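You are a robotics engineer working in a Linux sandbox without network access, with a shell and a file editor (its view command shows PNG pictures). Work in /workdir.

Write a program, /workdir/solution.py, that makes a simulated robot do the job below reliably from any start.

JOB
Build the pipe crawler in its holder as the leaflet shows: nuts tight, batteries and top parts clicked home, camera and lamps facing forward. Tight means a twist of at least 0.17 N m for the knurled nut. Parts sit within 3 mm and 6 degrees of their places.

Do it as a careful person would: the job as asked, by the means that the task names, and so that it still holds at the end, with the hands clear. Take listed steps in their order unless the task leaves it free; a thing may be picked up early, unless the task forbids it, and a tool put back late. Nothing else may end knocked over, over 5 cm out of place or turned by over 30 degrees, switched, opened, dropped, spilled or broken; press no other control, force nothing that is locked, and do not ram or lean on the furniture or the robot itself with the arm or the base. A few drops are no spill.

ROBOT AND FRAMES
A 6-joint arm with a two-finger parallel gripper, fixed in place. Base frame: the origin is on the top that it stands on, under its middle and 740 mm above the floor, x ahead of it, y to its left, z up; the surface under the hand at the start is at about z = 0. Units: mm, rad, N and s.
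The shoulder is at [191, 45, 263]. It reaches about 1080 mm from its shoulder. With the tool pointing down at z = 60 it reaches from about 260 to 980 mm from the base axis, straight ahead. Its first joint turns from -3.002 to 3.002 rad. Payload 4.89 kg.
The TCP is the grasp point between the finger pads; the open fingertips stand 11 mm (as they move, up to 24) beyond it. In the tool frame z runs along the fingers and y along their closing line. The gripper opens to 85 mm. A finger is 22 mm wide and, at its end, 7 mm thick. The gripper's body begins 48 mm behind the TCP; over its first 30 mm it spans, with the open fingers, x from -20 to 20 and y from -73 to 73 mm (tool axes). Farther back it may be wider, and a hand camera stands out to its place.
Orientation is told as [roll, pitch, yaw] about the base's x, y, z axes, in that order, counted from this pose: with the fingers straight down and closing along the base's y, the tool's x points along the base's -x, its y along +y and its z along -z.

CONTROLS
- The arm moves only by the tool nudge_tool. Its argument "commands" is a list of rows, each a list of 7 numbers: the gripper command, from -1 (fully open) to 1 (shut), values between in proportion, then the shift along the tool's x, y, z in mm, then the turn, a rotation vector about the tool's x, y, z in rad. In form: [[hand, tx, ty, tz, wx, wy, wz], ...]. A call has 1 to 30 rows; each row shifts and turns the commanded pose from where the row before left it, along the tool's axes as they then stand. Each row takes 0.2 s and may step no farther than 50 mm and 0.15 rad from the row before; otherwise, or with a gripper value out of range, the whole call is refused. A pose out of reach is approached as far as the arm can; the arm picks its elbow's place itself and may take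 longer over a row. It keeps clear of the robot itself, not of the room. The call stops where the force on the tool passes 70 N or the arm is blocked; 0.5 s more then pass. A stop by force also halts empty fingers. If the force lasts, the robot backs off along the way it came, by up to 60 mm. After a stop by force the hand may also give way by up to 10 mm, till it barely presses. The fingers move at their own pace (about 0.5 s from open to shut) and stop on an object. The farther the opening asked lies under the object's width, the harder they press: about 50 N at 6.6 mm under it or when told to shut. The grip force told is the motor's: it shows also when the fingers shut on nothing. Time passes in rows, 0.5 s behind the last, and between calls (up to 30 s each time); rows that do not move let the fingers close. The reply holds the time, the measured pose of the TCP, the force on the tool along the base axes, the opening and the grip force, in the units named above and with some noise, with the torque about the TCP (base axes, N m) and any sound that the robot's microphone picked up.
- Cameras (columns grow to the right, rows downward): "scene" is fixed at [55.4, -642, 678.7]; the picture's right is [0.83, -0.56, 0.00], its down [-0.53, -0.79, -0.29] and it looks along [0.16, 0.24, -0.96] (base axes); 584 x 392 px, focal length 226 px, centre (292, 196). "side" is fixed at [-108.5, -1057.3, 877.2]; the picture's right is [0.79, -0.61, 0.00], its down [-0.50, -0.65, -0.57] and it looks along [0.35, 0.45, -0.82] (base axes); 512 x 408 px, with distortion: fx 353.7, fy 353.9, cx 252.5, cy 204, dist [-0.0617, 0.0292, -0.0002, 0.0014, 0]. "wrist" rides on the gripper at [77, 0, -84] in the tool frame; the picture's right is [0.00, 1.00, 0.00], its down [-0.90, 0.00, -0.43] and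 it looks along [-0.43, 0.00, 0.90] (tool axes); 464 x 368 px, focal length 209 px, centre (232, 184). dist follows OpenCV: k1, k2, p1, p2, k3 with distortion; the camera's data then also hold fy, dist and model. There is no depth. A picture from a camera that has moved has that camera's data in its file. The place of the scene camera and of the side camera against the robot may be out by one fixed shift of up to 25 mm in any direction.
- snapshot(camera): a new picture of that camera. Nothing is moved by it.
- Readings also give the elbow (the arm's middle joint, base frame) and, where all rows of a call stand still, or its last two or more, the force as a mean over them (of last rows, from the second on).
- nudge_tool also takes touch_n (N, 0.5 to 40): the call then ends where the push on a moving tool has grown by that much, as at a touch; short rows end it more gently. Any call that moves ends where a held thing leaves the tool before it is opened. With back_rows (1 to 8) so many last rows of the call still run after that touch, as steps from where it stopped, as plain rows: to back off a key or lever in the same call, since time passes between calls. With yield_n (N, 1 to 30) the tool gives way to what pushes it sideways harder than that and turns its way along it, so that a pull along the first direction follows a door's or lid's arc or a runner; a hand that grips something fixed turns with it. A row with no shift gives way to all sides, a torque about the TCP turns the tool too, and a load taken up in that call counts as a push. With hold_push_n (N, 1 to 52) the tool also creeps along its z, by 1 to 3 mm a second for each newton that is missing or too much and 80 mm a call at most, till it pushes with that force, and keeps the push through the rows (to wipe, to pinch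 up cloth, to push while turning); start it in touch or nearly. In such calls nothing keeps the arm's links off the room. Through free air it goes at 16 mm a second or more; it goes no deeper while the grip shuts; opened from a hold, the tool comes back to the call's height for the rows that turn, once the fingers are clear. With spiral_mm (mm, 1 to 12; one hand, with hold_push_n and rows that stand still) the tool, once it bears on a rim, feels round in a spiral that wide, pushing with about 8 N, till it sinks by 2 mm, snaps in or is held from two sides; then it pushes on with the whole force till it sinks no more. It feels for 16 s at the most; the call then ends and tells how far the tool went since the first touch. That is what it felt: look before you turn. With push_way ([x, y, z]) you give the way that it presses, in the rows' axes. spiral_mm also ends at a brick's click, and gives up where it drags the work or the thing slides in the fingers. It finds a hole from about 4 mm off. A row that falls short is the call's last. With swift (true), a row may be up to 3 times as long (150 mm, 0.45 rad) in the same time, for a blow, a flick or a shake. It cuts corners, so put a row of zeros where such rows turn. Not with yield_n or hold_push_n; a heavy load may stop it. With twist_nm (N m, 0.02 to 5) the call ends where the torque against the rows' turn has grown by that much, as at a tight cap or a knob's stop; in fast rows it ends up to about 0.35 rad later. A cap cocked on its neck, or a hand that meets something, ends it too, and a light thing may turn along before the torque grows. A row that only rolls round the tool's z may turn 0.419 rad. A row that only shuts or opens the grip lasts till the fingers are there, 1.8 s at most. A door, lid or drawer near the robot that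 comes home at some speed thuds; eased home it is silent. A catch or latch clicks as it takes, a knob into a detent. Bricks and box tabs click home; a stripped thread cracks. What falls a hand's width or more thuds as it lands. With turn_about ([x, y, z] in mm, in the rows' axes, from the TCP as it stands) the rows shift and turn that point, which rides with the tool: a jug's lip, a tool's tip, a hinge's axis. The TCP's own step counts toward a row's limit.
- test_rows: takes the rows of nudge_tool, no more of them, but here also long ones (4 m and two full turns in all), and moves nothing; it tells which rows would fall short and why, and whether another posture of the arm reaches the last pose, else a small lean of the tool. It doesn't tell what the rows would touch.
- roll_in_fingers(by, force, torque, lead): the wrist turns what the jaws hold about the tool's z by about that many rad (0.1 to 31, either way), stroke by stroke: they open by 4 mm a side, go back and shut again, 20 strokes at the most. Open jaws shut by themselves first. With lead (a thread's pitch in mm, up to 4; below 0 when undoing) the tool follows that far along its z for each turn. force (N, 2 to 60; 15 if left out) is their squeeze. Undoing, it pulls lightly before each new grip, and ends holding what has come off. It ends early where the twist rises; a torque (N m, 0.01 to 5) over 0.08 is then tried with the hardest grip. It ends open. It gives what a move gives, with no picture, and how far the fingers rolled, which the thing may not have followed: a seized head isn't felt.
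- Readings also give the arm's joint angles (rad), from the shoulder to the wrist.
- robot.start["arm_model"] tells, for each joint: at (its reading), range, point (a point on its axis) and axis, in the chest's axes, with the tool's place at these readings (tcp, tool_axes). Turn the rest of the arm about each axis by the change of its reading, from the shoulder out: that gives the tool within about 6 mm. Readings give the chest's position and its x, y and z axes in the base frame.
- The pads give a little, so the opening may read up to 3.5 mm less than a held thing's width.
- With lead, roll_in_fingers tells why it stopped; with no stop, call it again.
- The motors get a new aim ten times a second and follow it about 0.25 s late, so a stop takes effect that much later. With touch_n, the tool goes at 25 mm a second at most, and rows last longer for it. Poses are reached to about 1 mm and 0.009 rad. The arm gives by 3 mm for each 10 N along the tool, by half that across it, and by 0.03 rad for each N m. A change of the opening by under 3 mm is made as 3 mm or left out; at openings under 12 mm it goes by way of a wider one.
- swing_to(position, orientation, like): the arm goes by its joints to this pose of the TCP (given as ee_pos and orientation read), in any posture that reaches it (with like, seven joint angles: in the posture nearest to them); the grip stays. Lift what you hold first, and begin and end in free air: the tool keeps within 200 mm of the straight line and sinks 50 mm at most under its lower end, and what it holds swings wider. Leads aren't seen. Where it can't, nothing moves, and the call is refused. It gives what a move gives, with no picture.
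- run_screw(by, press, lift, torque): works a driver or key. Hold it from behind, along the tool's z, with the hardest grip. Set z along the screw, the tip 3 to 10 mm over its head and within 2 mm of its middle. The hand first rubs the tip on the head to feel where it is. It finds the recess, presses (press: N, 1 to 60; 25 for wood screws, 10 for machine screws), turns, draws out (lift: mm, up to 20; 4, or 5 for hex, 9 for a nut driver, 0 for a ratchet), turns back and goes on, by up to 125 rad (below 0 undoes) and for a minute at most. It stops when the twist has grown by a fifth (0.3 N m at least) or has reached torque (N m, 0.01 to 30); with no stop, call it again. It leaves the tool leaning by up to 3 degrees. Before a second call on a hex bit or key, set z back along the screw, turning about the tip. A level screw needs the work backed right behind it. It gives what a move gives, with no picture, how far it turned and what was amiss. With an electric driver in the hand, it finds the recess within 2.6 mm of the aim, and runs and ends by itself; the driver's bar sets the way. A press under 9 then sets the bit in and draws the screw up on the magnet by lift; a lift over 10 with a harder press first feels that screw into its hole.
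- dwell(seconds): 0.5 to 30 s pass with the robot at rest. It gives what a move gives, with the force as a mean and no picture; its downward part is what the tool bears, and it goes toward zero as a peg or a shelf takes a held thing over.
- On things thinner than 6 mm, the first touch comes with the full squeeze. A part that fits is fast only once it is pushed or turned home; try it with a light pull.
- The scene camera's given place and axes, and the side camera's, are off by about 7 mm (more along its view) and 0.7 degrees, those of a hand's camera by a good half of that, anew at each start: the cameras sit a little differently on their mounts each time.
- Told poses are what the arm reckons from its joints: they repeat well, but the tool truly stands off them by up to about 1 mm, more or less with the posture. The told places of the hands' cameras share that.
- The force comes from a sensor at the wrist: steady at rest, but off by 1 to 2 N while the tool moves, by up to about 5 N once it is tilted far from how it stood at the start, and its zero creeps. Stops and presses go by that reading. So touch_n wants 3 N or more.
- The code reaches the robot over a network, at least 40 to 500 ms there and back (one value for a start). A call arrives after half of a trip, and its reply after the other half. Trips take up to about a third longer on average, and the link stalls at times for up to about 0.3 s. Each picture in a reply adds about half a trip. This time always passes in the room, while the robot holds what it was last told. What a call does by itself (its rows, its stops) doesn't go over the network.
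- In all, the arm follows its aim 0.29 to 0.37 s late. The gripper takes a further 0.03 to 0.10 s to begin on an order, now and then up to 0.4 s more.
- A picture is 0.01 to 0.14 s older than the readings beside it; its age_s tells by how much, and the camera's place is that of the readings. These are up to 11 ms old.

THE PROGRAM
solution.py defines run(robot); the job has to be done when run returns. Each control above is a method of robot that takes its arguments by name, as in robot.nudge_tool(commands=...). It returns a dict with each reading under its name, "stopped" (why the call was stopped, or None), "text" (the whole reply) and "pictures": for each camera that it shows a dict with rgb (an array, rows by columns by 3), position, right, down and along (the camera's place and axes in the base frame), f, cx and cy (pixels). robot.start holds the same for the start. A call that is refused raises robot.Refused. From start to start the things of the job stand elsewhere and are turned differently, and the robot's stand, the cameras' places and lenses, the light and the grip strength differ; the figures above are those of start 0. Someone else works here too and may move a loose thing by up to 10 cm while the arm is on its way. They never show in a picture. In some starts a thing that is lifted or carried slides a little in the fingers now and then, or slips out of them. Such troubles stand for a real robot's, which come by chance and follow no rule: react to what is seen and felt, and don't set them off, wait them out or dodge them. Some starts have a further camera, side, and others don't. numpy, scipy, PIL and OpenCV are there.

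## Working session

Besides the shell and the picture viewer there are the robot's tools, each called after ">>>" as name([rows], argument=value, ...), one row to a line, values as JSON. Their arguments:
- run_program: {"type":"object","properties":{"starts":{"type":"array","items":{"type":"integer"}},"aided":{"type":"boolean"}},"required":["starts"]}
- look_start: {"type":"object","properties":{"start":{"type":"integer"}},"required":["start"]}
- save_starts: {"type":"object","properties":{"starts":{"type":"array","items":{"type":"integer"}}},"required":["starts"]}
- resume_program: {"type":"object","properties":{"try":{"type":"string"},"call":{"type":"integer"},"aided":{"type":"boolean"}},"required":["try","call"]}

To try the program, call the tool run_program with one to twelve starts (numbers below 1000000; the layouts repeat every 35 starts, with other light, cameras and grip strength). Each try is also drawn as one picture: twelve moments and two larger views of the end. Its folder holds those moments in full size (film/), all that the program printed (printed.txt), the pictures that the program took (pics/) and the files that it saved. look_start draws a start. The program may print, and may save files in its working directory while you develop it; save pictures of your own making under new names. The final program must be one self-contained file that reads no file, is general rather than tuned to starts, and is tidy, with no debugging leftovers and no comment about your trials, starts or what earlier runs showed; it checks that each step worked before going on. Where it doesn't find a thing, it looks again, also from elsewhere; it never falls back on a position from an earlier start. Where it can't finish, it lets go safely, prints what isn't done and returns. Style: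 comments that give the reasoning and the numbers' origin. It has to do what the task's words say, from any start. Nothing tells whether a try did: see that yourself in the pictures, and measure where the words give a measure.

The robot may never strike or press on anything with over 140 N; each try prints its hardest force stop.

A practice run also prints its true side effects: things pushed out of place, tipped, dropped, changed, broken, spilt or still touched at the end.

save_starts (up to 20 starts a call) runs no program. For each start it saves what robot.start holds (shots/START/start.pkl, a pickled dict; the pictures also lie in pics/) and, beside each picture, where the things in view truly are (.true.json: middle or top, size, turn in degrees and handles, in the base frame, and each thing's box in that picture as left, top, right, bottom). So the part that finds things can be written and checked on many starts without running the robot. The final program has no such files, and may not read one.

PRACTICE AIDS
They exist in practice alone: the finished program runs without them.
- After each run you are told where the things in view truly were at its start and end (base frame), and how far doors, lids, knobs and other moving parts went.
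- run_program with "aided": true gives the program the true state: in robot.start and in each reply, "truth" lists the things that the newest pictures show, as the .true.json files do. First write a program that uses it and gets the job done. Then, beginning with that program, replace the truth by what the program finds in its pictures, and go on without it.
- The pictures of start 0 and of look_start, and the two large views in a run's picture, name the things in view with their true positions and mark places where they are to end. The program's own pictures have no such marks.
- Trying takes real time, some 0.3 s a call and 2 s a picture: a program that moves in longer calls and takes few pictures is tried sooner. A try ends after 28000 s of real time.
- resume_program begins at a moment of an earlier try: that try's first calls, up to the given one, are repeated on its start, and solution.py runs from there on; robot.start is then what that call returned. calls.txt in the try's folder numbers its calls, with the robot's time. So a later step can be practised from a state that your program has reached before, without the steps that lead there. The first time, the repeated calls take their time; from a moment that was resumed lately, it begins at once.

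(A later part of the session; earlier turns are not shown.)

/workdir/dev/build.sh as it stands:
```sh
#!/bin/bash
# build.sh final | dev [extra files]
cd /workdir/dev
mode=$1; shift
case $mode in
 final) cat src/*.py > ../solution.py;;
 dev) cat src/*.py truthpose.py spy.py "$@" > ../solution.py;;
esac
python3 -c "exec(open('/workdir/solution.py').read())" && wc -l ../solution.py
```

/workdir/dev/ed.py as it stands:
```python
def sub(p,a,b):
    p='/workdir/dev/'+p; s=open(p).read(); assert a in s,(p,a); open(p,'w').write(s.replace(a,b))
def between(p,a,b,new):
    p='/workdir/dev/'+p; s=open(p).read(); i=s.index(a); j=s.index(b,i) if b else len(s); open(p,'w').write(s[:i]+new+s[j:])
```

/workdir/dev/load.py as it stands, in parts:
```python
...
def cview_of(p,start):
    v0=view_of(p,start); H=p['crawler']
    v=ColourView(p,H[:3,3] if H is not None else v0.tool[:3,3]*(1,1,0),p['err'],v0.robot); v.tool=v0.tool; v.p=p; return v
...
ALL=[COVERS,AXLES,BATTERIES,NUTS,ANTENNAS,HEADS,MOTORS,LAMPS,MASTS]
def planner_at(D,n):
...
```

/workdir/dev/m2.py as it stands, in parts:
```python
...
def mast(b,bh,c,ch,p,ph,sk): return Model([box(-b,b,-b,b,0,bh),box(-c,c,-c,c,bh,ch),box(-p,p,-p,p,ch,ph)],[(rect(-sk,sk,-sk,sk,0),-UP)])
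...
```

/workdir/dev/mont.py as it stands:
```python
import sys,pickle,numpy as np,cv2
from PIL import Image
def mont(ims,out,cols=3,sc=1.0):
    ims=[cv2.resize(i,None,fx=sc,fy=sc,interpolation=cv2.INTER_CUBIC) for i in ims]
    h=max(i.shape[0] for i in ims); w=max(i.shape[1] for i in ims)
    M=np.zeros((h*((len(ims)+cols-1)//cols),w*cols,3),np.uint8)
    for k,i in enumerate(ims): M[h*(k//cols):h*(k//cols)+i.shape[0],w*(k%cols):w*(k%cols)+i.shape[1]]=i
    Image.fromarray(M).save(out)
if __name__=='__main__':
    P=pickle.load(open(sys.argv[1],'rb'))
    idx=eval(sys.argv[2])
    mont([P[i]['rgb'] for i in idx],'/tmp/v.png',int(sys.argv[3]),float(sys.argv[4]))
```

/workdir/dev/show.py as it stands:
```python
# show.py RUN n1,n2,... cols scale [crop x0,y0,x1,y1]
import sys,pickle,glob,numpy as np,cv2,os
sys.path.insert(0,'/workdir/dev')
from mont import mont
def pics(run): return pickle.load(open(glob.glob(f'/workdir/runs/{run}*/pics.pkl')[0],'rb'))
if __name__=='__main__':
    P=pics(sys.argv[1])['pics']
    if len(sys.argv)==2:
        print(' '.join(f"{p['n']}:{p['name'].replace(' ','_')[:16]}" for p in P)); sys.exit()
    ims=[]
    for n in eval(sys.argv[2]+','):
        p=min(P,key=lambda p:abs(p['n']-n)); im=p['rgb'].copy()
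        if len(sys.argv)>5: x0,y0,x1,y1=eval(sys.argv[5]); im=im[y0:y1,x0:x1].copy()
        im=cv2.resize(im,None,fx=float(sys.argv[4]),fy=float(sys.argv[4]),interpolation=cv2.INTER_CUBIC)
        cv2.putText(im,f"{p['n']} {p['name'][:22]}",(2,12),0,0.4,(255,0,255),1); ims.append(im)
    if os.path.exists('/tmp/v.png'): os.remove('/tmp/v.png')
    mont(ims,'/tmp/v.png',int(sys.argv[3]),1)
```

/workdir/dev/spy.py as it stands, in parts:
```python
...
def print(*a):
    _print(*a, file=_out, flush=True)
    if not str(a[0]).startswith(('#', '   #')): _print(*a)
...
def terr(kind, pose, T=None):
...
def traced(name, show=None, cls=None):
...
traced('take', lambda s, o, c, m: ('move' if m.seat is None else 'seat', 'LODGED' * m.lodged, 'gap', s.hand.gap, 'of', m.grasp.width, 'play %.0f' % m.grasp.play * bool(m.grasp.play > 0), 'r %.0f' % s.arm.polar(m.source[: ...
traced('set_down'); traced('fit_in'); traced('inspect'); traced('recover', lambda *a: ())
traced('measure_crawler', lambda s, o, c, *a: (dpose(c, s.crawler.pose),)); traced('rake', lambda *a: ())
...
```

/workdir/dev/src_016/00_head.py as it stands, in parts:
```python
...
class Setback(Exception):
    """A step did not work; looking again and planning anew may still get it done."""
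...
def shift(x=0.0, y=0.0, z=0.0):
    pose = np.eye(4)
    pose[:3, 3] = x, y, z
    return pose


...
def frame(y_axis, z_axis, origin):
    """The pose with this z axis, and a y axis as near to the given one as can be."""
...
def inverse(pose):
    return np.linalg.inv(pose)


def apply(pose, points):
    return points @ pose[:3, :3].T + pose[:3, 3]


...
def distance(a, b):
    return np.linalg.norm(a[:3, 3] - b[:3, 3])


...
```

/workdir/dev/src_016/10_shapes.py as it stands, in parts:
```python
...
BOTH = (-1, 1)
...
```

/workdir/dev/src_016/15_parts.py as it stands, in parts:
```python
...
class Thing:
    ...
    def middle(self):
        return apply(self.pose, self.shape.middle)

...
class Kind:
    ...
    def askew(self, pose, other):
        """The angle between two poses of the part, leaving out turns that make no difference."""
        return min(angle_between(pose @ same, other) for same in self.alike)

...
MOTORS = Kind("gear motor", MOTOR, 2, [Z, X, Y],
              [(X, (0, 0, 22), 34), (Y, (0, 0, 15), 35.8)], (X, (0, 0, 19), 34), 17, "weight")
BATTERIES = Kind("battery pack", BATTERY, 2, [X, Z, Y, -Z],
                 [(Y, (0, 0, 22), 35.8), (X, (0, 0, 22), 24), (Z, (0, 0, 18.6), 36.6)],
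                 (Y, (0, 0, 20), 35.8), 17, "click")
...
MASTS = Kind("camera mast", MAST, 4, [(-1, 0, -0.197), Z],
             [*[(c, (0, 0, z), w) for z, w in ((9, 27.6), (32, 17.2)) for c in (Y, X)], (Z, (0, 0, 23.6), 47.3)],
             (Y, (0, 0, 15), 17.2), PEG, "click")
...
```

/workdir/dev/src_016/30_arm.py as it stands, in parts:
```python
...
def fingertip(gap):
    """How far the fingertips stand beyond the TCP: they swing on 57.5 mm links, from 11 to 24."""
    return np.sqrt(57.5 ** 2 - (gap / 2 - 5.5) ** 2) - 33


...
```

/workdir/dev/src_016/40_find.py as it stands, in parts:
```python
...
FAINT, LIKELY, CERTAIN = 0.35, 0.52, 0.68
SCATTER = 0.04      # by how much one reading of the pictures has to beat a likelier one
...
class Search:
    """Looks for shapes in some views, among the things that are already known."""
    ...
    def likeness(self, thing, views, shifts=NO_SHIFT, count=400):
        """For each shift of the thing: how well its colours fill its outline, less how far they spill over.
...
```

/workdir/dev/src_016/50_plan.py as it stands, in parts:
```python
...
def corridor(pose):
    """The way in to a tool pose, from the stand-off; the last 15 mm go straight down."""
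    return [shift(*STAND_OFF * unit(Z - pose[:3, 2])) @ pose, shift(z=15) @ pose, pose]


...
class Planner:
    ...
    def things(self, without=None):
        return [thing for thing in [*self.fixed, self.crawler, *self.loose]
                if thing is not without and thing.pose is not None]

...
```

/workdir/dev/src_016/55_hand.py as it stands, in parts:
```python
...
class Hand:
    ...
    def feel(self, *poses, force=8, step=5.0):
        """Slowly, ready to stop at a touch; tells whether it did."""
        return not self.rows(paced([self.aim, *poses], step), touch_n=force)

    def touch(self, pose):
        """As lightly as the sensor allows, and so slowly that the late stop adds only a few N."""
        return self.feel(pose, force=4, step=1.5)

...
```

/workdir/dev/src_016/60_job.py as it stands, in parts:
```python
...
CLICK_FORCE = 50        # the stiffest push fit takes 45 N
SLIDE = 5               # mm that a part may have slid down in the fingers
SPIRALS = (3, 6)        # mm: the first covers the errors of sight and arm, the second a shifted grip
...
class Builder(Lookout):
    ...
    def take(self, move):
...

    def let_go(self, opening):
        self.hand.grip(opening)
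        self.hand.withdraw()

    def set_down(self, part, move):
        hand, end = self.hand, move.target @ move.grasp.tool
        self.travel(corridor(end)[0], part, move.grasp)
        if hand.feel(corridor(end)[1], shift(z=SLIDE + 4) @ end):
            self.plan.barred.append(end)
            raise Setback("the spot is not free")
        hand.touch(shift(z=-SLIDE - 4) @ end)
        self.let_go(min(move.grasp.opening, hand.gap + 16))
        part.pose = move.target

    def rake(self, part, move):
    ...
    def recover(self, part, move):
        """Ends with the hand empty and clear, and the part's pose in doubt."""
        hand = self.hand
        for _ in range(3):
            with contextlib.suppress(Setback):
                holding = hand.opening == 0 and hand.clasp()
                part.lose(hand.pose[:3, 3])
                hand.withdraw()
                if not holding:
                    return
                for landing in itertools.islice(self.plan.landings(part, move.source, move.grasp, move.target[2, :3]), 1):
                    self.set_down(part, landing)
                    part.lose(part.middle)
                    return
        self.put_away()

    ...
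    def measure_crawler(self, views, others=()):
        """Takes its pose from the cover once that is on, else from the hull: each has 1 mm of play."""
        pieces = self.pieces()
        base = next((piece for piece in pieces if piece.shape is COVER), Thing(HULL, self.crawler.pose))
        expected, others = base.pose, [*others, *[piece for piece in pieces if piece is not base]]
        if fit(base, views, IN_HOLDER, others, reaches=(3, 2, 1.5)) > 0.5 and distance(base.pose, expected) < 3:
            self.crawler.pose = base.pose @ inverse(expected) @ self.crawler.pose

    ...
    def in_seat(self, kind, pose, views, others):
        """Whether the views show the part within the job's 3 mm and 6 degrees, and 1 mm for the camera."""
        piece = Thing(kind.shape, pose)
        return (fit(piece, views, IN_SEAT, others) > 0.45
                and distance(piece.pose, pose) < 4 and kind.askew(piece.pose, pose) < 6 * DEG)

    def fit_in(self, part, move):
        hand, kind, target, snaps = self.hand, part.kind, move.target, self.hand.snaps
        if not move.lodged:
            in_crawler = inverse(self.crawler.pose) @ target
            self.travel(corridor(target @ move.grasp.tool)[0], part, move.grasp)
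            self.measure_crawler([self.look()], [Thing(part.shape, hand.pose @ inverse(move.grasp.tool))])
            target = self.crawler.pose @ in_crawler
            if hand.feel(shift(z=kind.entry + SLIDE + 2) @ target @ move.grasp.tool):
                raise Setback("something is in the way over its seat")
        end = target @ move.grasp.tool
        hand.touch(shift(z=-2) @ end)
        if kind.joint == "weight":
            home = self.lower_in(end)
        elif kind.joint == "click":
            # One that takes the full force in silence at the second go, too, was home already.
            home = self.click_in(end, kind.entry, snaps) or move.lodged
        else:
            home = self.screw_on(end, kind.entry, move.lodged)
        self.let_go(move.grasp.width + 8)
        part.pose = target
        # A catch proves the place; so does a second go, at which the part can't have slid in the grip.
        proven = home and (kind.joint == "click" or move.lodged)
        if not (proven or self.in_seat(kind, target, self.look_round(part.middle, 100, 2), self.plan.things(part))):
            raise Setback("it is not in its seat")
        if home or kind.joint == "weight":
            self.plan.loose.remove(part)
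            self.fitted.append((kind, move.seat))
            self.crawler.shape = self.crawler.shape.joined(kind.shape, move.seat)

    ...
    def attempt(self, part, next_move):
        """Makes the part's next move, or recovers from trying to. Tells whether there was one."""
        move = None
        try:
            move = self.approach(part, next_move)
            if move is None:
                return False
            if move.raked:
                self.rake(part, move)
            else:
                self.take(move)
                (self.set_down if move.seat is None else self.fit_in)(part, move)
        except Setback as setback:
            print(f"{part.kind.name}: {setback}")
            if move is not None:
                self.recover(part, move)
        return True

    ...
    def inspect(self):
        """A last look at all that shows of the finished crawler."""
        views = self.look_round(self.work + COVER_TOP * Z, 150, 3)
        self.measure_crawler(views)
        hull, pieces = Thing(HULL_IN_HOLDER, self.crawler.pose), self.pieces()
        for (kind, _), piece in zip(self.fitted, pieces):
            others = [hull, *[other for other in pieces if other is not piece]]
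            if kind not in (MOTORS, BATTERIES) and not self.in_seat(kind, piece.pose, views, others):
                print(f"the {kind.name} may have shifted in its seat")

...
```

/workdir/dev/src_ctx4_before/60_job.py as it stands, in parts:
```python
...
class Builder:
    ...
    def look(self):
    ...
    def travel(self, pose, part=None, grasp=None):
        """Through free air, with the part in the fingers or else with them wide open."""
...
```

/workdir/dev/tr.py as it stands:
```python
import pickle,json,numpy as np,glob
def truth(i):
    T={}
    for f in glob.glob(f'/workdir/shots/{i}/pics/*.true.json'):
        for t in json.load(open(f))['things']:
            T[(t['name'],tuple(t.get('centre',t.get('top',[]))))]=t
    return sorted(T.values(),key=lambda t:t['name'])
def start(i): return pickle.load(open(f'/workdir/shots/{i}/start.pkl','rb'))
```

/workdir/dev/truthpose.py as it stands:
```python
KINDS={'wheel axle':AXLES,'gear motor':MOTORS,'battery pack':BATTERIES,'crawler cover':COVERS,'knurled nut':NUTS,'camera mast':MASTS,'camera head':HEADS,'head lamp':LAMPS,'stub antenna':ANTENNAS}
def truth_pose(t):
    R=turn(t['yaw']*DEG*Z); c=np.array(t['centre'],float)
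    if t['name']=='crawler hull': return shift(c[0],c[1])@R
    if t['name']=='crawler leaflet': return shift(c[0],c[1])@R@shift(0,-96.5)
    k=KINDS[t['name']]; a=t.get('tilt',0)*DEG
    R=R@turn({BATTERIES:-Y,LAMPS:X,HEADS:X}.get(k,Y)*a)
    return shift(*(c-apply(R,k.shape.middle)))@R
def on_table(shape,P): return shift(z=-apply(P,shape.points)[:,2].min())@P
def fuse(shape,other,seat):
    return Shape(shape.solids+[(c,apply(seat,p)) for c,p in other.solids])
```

```bash
cd /workdir/dev; cat > theld2.py <<'EOF'
from load import *
K={k.name:k for k in ALL}
for run in sorted(glob.glob('/workdir/runs/016*')):
    run=os.path.basename(run); D=pics(run); line=[]
    for p in D['pics']:
        if p['name'].startswith('fit_in') and p['gap']<70 and '/' not in p['name']:
            kind=K[p['name'].split(' ',1)[1]]
            ts=[t for t in p['truth'] or [] if KINDS.get(t['name']) is kind]
            t=min(ts,key=lambda t:np.linalg.norm(t['centre']-p['ee'][:3,3]))
            c=apply(inverse(p['ee']),np.array(t['centre']))
            closing,tips,width=kind.hold
            true=c[2]-(tips[2]+fingertip(width)-kind.shape.middle[2])
            P,_=planner_at(D,p['n']); v=cview_of(p,D['start'])
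            part=min((q for q in P.loose if q.kind is kind and q.pose is not None),key=lambda q:0)
            others=[x for x in P.things() if not (isinstance(x,Part) and x.kind is kind)]
            cands=[p['ee']@inverse(frame(s*closing,-Z,tips+fingertip(width)*Z)) for s in BOTH]
            TP=truth_pose(t)
            pose=min(cands,key=lambda q:np.linalg.norm(apply(q,kind.shape.middle)[:2]-t['centre'][:2])+ 10*kind.askew(q,TP))
            S=Search([v],others,on_bench=False)
            drops=np.arange(-4,22)
            sc=np.array([S.likeness(Thing(kind.shape,shift(z=-d)@pose),[v],count=900)[0] for d in drops])
            line.append(f"{kind.name.split()[-1][:4]} {true:.0f}>{drops[sc.argmax()]} {sc.max():.2f}/{sc[4]:.2f}")
    print(run[-3:],' | '.join(line))
EOF
python3 theld2.py
```

```text
185 axle 1>-1 0.68/0.66 | axle 1>0 0.73/0.73 | moto 0>0 0.51/0.51 | pack -1>-1 0.69/0.64 | pack 0>0 0.69/0.69 | cove 0>1 0.79/0.78 | nut -0>-2 0.67/0.63 | nut -0>-1 0.65/0.61 | mast -1>-2 0.27/0.20 | head 0>1 0.71/0.69 | ante 0>3 0.74/0.69 | lamp -0>-2 0.68/0.68 | lamp 0>2 0.72/0.60
186 axle -0>-1 0.64/0.61 | axle 1>0 0.70/0.70 | moto 0>-2 0.38/0.33 | pack -1>-1 0.73/0.66 | pack -0>1 0.68/0.65 | cove 12>13 0.73/0.60 | cove 2>-1 0.69/0.69 | nut 1>-2 0.68/0.67 | nut -0>0 0.67/0.67 | mast 3>4 0.26/0.23 | head 1>1 0.71/0.69 | ante 0>1 0.71/0.68 | lamp -1>0 0.71/0.71 | lamp -1>-3 0.70/0.59
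187 axle 0>-2 0.61/0.59 | axle 0>0 0.68/0.68 | moto -0>-1 0.49/0.43 | pack 0>-1 0.69/0.68 | pack 0>0 0.70/0.70 | cove 1>0 0.73/0.73 | nut 2>2 0.67/0.64 | nut -0>-1 0.64/0.57 | mast 0>-1 0.31/0.31 | head 0>-1 0.70/0.65 | ante 1>1 0.71/0.66 | lamp -1>-2 0.63/0.52 | lamp -1>-1 0.66/0.51
188 axle 0>-2 0.64/0.60 | axle -0>-3 0.71/0.67 | moto 1>4 0.36/0.29 | pack -1>-1 0.67/0.64 | pack -1>-1 0.74/0.67 | cove -0>-4 0.68/0.66 | nut 0>0 0.71/0.71 | nut -0>0 0.69/0.69 | mast -0>1 0.42/0.40 | head -1>-2 0.74/0.68 | ante -0>-3 0.65/0.64 | lamp -1>1 0.65/0.63 | lamp 1>3 0.59/0.53
189 axle 1>1 0.66/0.64 | axle 0>0 0.71/0.71 | moto 1>1 0.54/0.52 | pack -1>0 0.64/0.64 | pack 0>0 0.71/0.71 | cove 1>-1 0.73/0.73 | nut 0>-1 0.68/0.62 | nut 1>0 0.65/0.65 | mast -1>0 0.33/0.33 | head -0>2 0.74/0.70 | ante -0>0 0.66/0.66 | lamp 1>3 0.65/0.53 | lamp 1>0 0.61/0.61
190 axle -0>-1 0.58/0.56 | axle 0>2 0.70/0.68 | moto 0>2 0.55/0.54 | pack -1>-1 0.70/0.65 | pack -0>0 0.75/0.75 | cove 0>-1 0.74/0.74 | nut -0>-1 0.68/0.67 | nut -1>-2 0.65/0.54 | mast 0>-3 0.28/0.27 | head -0>-1 0.72/0.71 | ante -1>1 0.77/0.77 | lamp -0>-1 0.62/0.61 | lamp 0>-1 0.69/0.57
191 axle 1>0 0.64/0.64 | axle 1>1 0.67/0.66 | moto 1>2 0.50/0.47 | pack -0>-1 0.65/0.63 | pack 1>1 0.70/0.68 | cove 1>-1 0.75/0.74 | nut 0>-2 0.71/0.67 | nut -0>0 0.71/0.71 | mast 1>-1 0.29/0.28 | head 0>1 0.72/0.71 | ante -0>-2 0.73/0.71 | lamp 0>2 0.68/0.59 | lamp -1>1 0.70/0.61
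192 axle -0>-1 0.68/0.68 | axle -0>0 0.62/0.62 | moto 1>2 0.50/0.45 | pack 1>0 0.63/0.63 | pack 1>-1 0.55/0.53 | cove -1>-3 0.65/0.65 | nut 1>0 0.60/0.60 | nut 0>0 0.62/0.62 | mast -1>-1 0.20/0.18 | head 1>-2 0.50/0.49 | ante -0>2 0.64/0.63 | lamp -0>-2 0.62/0.61 | lamp 2>1 0.56/0.54
193 axle 1>0 0.62/0.62 | axle 0>0 0.71/0.71 | moto 3>1 0.42/0.40 | pack -1>-4 0.72/0.51 | pack 1>0 0.74/0.74 | cove -1>-1 0.77/0.74 | nut 1>1 0.68/0.65 | nut -0>-2 0.67/0.57 | mast -1>-1 0.45/0.44 | head 1>0 0.71/0.71 | ante -0>0 0.76/0.76 | lamp -0>-4 0.66/0.29 | lamp 1>2 0.63/0.57
194 axle 0>-3 0.53/0.51 | axle 1>0 0.71/0.71 | moto 1>4 0.60/0.51 | pack 0>0 0.64/0.64 | pack 0>1 0.67/0.63 | cove 0>0 0.70/0.70 | nut 1>0 0.67/0.67 | nut 0>0 0.66/0.66 | mast -1>-1 0.28/0.26 | head 0>1 0.68/0.67 | ante -0>1 0.67/0.65 | lamp -1>3 0.67/0.50 | lamp 0>-2 0.58/0.56
195 axle 1>0 0.60/0.60 | axle -1>-1 0.70/0.67 | moto 0>2 0.40/0.36 | pack 1>0 0.66/0.66 | pack 1>1 0.70/0.66 | cove 0>0 0.73/0.73 | nut -0>0 0.67/0.67 | nut 0>0 0.67/0.67 | mast -1>-1 0.35/0.32 | head -0>-1 0.70/0.69 | ante -0>-1 0.71/0.69 | lamp 3>-1 0.53/0.51 | lamp 1>-1 0.72/0.69
196 axle -0>-1 0.66/0.64 | axle 1>0 0.67/0.67 | moto 0>-1 0.54/0.53 | pack 0>0 0.69/0.69 | pack -0>1 0.71/0.67 | cove -2>-2 0.73/0.71 | nut -0>0 0.69/0.69 | nut -1>-2 0.63/0.54 | mast 1>-1 0.29/0.28 | head 4>4 0.71/0.67 | ante -0>-3 0.75/0.75 | lamp 1>2 0.66/0.55 | lamp -1>0 0.67/0.67
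```

```bash
cd /workdir; for r in 188 192; do grep -n -B7 -A12 "spot is not free" runs/016_start$r/log.txt | cut -c1-220; echo ======; done
```

```text
70-   #187 roll {by: 31, force: 15, torque: 0.25, lead: 1.0} d=[-2.7 -0.7  1. ] F=[0.6, 1.2, 0.6] gap=36.9 fingers rolled: 15.708 | strokes: 6
71-   #188 roll {by: 31, force: 15, torque: 0.25, lead: 1.0} d=[-2.5 -0.2 -0.1] F=[-0.5, 0.8, 0.6] gap=36.0 fingers rolled: 4.8 | strokes: 4 | stopped: the twist at the wrist rose to the torque asked for
72-#194 t=791 in_seat knurled nut 2 0.90 True [-0.   1.5 -1.3] [-0.6  1.1 -1.7] err [2.  0.9 1.7] 0deg tilt 0/0 z 78 
73-#196 t=795 locate camera mast [0.68, 0.68] True err [ 0.4  1.  -0.4] 1deg tilt 101/101 z 12 
74-   #198 clasp gap 27.9 lean 35 force 49.5
75-#199 t=804 take move  gap 27.9 of 27.6  r 798  
76-   #201 nudg {touch_: 8} d=[ 643.3 -303.7   40.6] F=[-4.1, -0.9, -0.5] gap=27.9 stopped in row 18: TOUCH
77:camera mast: the spot is not free
78-   #202 clasp gap 27.9 lean 67 force 50.3
79-#208 t=831 recover 
80-#219 t=856 study camera mast [ 704. -385.   15.] [0.14, 0.65, 0.51, 0.41, 0.14] err [ 1.2  0.5 -0.2] 1deg tilt 0/0 z 24 cpu 14
81-#219 t=856 find camera mast err [ 1.2  0.5 -0.2] 1deg tilt 0/0 z 24 [ 704. -384.   24.] cpu 16
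82-#221 t=872 locate camera mast [0.59, 0.57] True err [ 1.2  0.9 -0.2] 1deg tilt 0/0 z 24 
83-   #223 clasp gap 18.0 lean 0 force 49.9
84-#224 t=880 take seat  gap 18.0 of 17.2  r 750  
85-#226 t=882 measure_crawler [-0.5 -1.2  0. ] [-0.   0.   0.1] 
86-   #228 nudg {touch_: 4} d=[ 1.5 -0.3  7.1] F=[-0.1, 0.1, 1.6] gap=18.0 stopped in row 9: TOUCH
87-   #229 nudg {hold_p: 50, spiral: 3} d=[-0.6 -0.3 -0.9] F=[-0.6, 1.4, 3.2] gap=18.0 went: [-2.1, -0.1, -8.1] | heard: snap | stopped in row 5: SANK
88-#233 t=902 locate camera head [0.73, 0.73] True err [1.1 1.1 0. ] 0deg tilt 90/90 z 16 
89-   #235 clasp gap 45.0 lean 0 force 49.6
======
122-#312 t=1066 recover 
123-#322 t=1087 study antenna [644.  35.  72.] [0.68, 0.68, 0.76] err [-0.5 -0.6  0.6] 90deg tilt 98/98 z 8 
124-#322 t=1087 find antenna err [-0.5 -0.6  0.6] 90deg tilt 98/98 z 8 [661.  34.   9.] 
125-#324 t=1094 locate antenna [0.75, 0.75] True err [-1.1 -0.7  0.5] 90deg tilt 98/98 z 8 
126-   #326 clasp gap 22.1 lean 28 force 52.8
127-#327 t=1102 take move  gap 22.1 of 21.8  r 605  
128-   #329 nudg {touch_: 8} d=[529.6 -33.7  75.6] F=[1.5, -1.9, 1.8] gap=22.3 stopped in row 7: TOUCH
129:antenna: the spot is not free
130-   #330 clasp gap 0.0 lean 70 force 43.1
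131-#331 t=1112 recover 
132-#342 t=1136 study antenna [508. -24.  72.] [0.66, 0.66, 0.7] err [-0.8 -0.7 -0.4] 0deg tilt 0/0 z 28 
133-#342 t=1136 find antenna err [-0.8 -0.7 -0.4] 0deg tilt 0/0 z 28 [514. -28.  28.] 
134-#344 t=1139 locate antenna [0.71, 0.68] True err [-0.5 -0.9 -0.4] 0deg tilt 0/0 z 28 
135-   #346 clasp gap 22.1 lean 0 force 52.3
136-#347 t=1147 take seat  gap 22.1 of 21.8  r 456  
137-#349 t=1150 measure_crawler [-0.5 -0.7  0.3] [-0.   0.  -0.3] 
138-   #351 nudg {touch_: 4} d=[ 0.3 -0.3  6.5] F=[-0.3, -0.7, 0.1] gap=22.1 stopped in row 9: TOUCH
139-   #352 nudg {hold_p: 50, spiral: 3} d=[ 2.4  0.2 -4.5] F=[-1.4, 0.1, 2.9] gap=22.1 went: [1.6, 0.3, -4.3] | heard: snap | stopped in row 5: SANK
140-#356 t=1173 locate head lamp [0.65, 0.66] True err [0.4 0.1 0.2] 2deg tilt 90/90 z 10 
141-   #358 clasp gap 24.0 lean 42 force 53.0
======
```

```bash
cd /workdir/dev; ./py <<'EOF'
from ed import *
J='src/60_job.py'
sub(J,'''    def let_go(self, opening):
''','''    def carry(self, part, move):
        """Takes the part to the stand-off over its target; gives the move as a look from there corrects it.

        The part may have slid down in the fingers on the way, and the crawler in its holder.
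        """
        self.travel(corridor(move.target @ move.grasp.tool)[0], part, move.grasp)
        views, held = [self.look()], self.hand.pose @ inverse(move.grasp.tool)
        search = Search(views, self.plan.things(part), on_bench=False)
        scores = [search.likeness(Thing(part.shape, shift(z=-slid) @ held), views, count=900)[0] for slid in range(20)]
        if max(scores) > max(LIKELY, max(scores[:SLIDE]) + SCATTER):
            held = shift(z=-np.argmax(scores)) @ held
            move = move._replace(grasp=move.grasp._replace(tool=inverse(held) @ self.hand.pose))
        if move.seat is None:
            return move
        in_crawler = inverse(self.crawler.pose) @ move.target
        self.measure_crawler(views, [Thing(part.shape, held)])
        return move._replace(target=self.crawler.pose @ in_crawler)

    def let_go(self, opening):
''')
sub(J,'''        self.travel(corridor(end)[0], part, move.grasp)
        if hand.feel(corridor(end)[1]''','''        if hand.feel(corridor(end)[1]''')
sub(J,"self.set_down(part, landing)","self.set_down(part, self.carry(part, landing))")
between(J,'''        hand, kind, target, snaps = self.hand, part.kind, move.target, self.hand.snaps
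''','''        hand.touch(shift(z=-2) @ end)
''','''        hand, kind, snaps = self.hand, part.kind, self.hand.snaps
        end = move.target @ move.grasp.tool
        if not move.lodged and hand.feel(shift(z=kind.entry + SLIDE + 2) @ end):
            raise Setback("something is in the way over its seat")
''')
EOF
cat ed.py; sed -n '/def fit_in/,/def attempt/p' src/60_job.py
```

```text
def sub(p,a,b):
    p='/workdir/dev/'+p; s=open(p).read(); assert a in s,(p,a); open(p,'w').write(s.replace(a,b))
def between(p,a,b,new):
    p='/workdir/dev/'+p; s=open(p).read(); i=s.index(a); j=s.index(b,i) if b else len(s); open(p,'w').write(s[:i]+new+s[j:])
    def fit_in(self, part, move):
        hand, kind, snaps = self.hand, part.kind, self.hand.snaps
        end = move.target @ move.grasp.tool
        if not move.lodged and hand.feel(shift(z=kind.entry + SLIDE + 2) @ end):
            raise Setback("something is in the way over its seat")
        hand.touch(shift(z=-2) @ end)
        if kind.joint == "weight":
            home = self.lower_in(end)
        elif kind.joint == "click":
            # One that takes the full force in silence at the second go, too, was home already.
            home = self.click_in(end, kind.entry, snaps) or move.lodged
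        else:
            home = self.screw_on(end, kind.entry, move.lodged)
        self.let_go(move.grasp.width + 8)
        part.pose = target
        # A catch proves the place; so does a second go, at which the part can't have slid in the grip.
        proven = home and (kind.joint == "click" or move.lodged)
        if not (proven or self.in_seat(kind, target, self.look_round(part.middle, 100, 2), self.plan.things(part))):
            raise Setback("it is not in its seat")
        if home or kind.joint == "weight":
            self.plan.loose.remove(part)
            self.fitted.append((kind, move.seat))
            self.crawler.shape = self.crawler.shape.joined(kind.shape, move.seat)

    # ------------------------------------------------------------------------------- the steps

    def attempt(self, part, next_move):
```

```bash
cd /workdir/dev; ./py <<'EOF'
from ed import *
J='src/60_job.py'
sub(J,"        part.pose = target\n","        part.pose = move.target\n")
sub(J,"self.in_seat(kind, target, self.look_round","self.in_seat(kind, part.pose, self.look_round")
sub(J,'''                self.take(move)
                (self''','''                self.take(move)
                move = move if move.lodged else self.carry(part, move)
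                (self''')
sub(J,'''        """A last look at all that shows of the finished crawler."""''','''        """A last look at the finished crawler. Motor and batteries are covered, and the head vouches for the mast."""''')
sub(J,"kind not in (MOTORS, BATTERIES) and","kind not in (MOTORS, BATTERIES, MASTS) and")
sub(J,"SLIDE = 5               # mm that a part may have slid down in the fingers","SLIDE = 5               # mm that a part may slide down in the fingers before a look shows it")
sub('spy.py',"traced('set_down'); traced('fit_in');","""def _carry(s, o, c, p, m):
    d = distance(o.grasp.tool, m.grasp.tool); held = s.hand.pose @ inverse(o.grasp.tool); e = terr(p.kind, held)
    return ('SLID %.0f' % d if d else '', e)
traced('carry', _carry); traced('set_down'); traced('fit_in');""")
EOF
./build.sh dev; rm -f log.txt ../log.txt
```

```text
1907 ../solution.py
```

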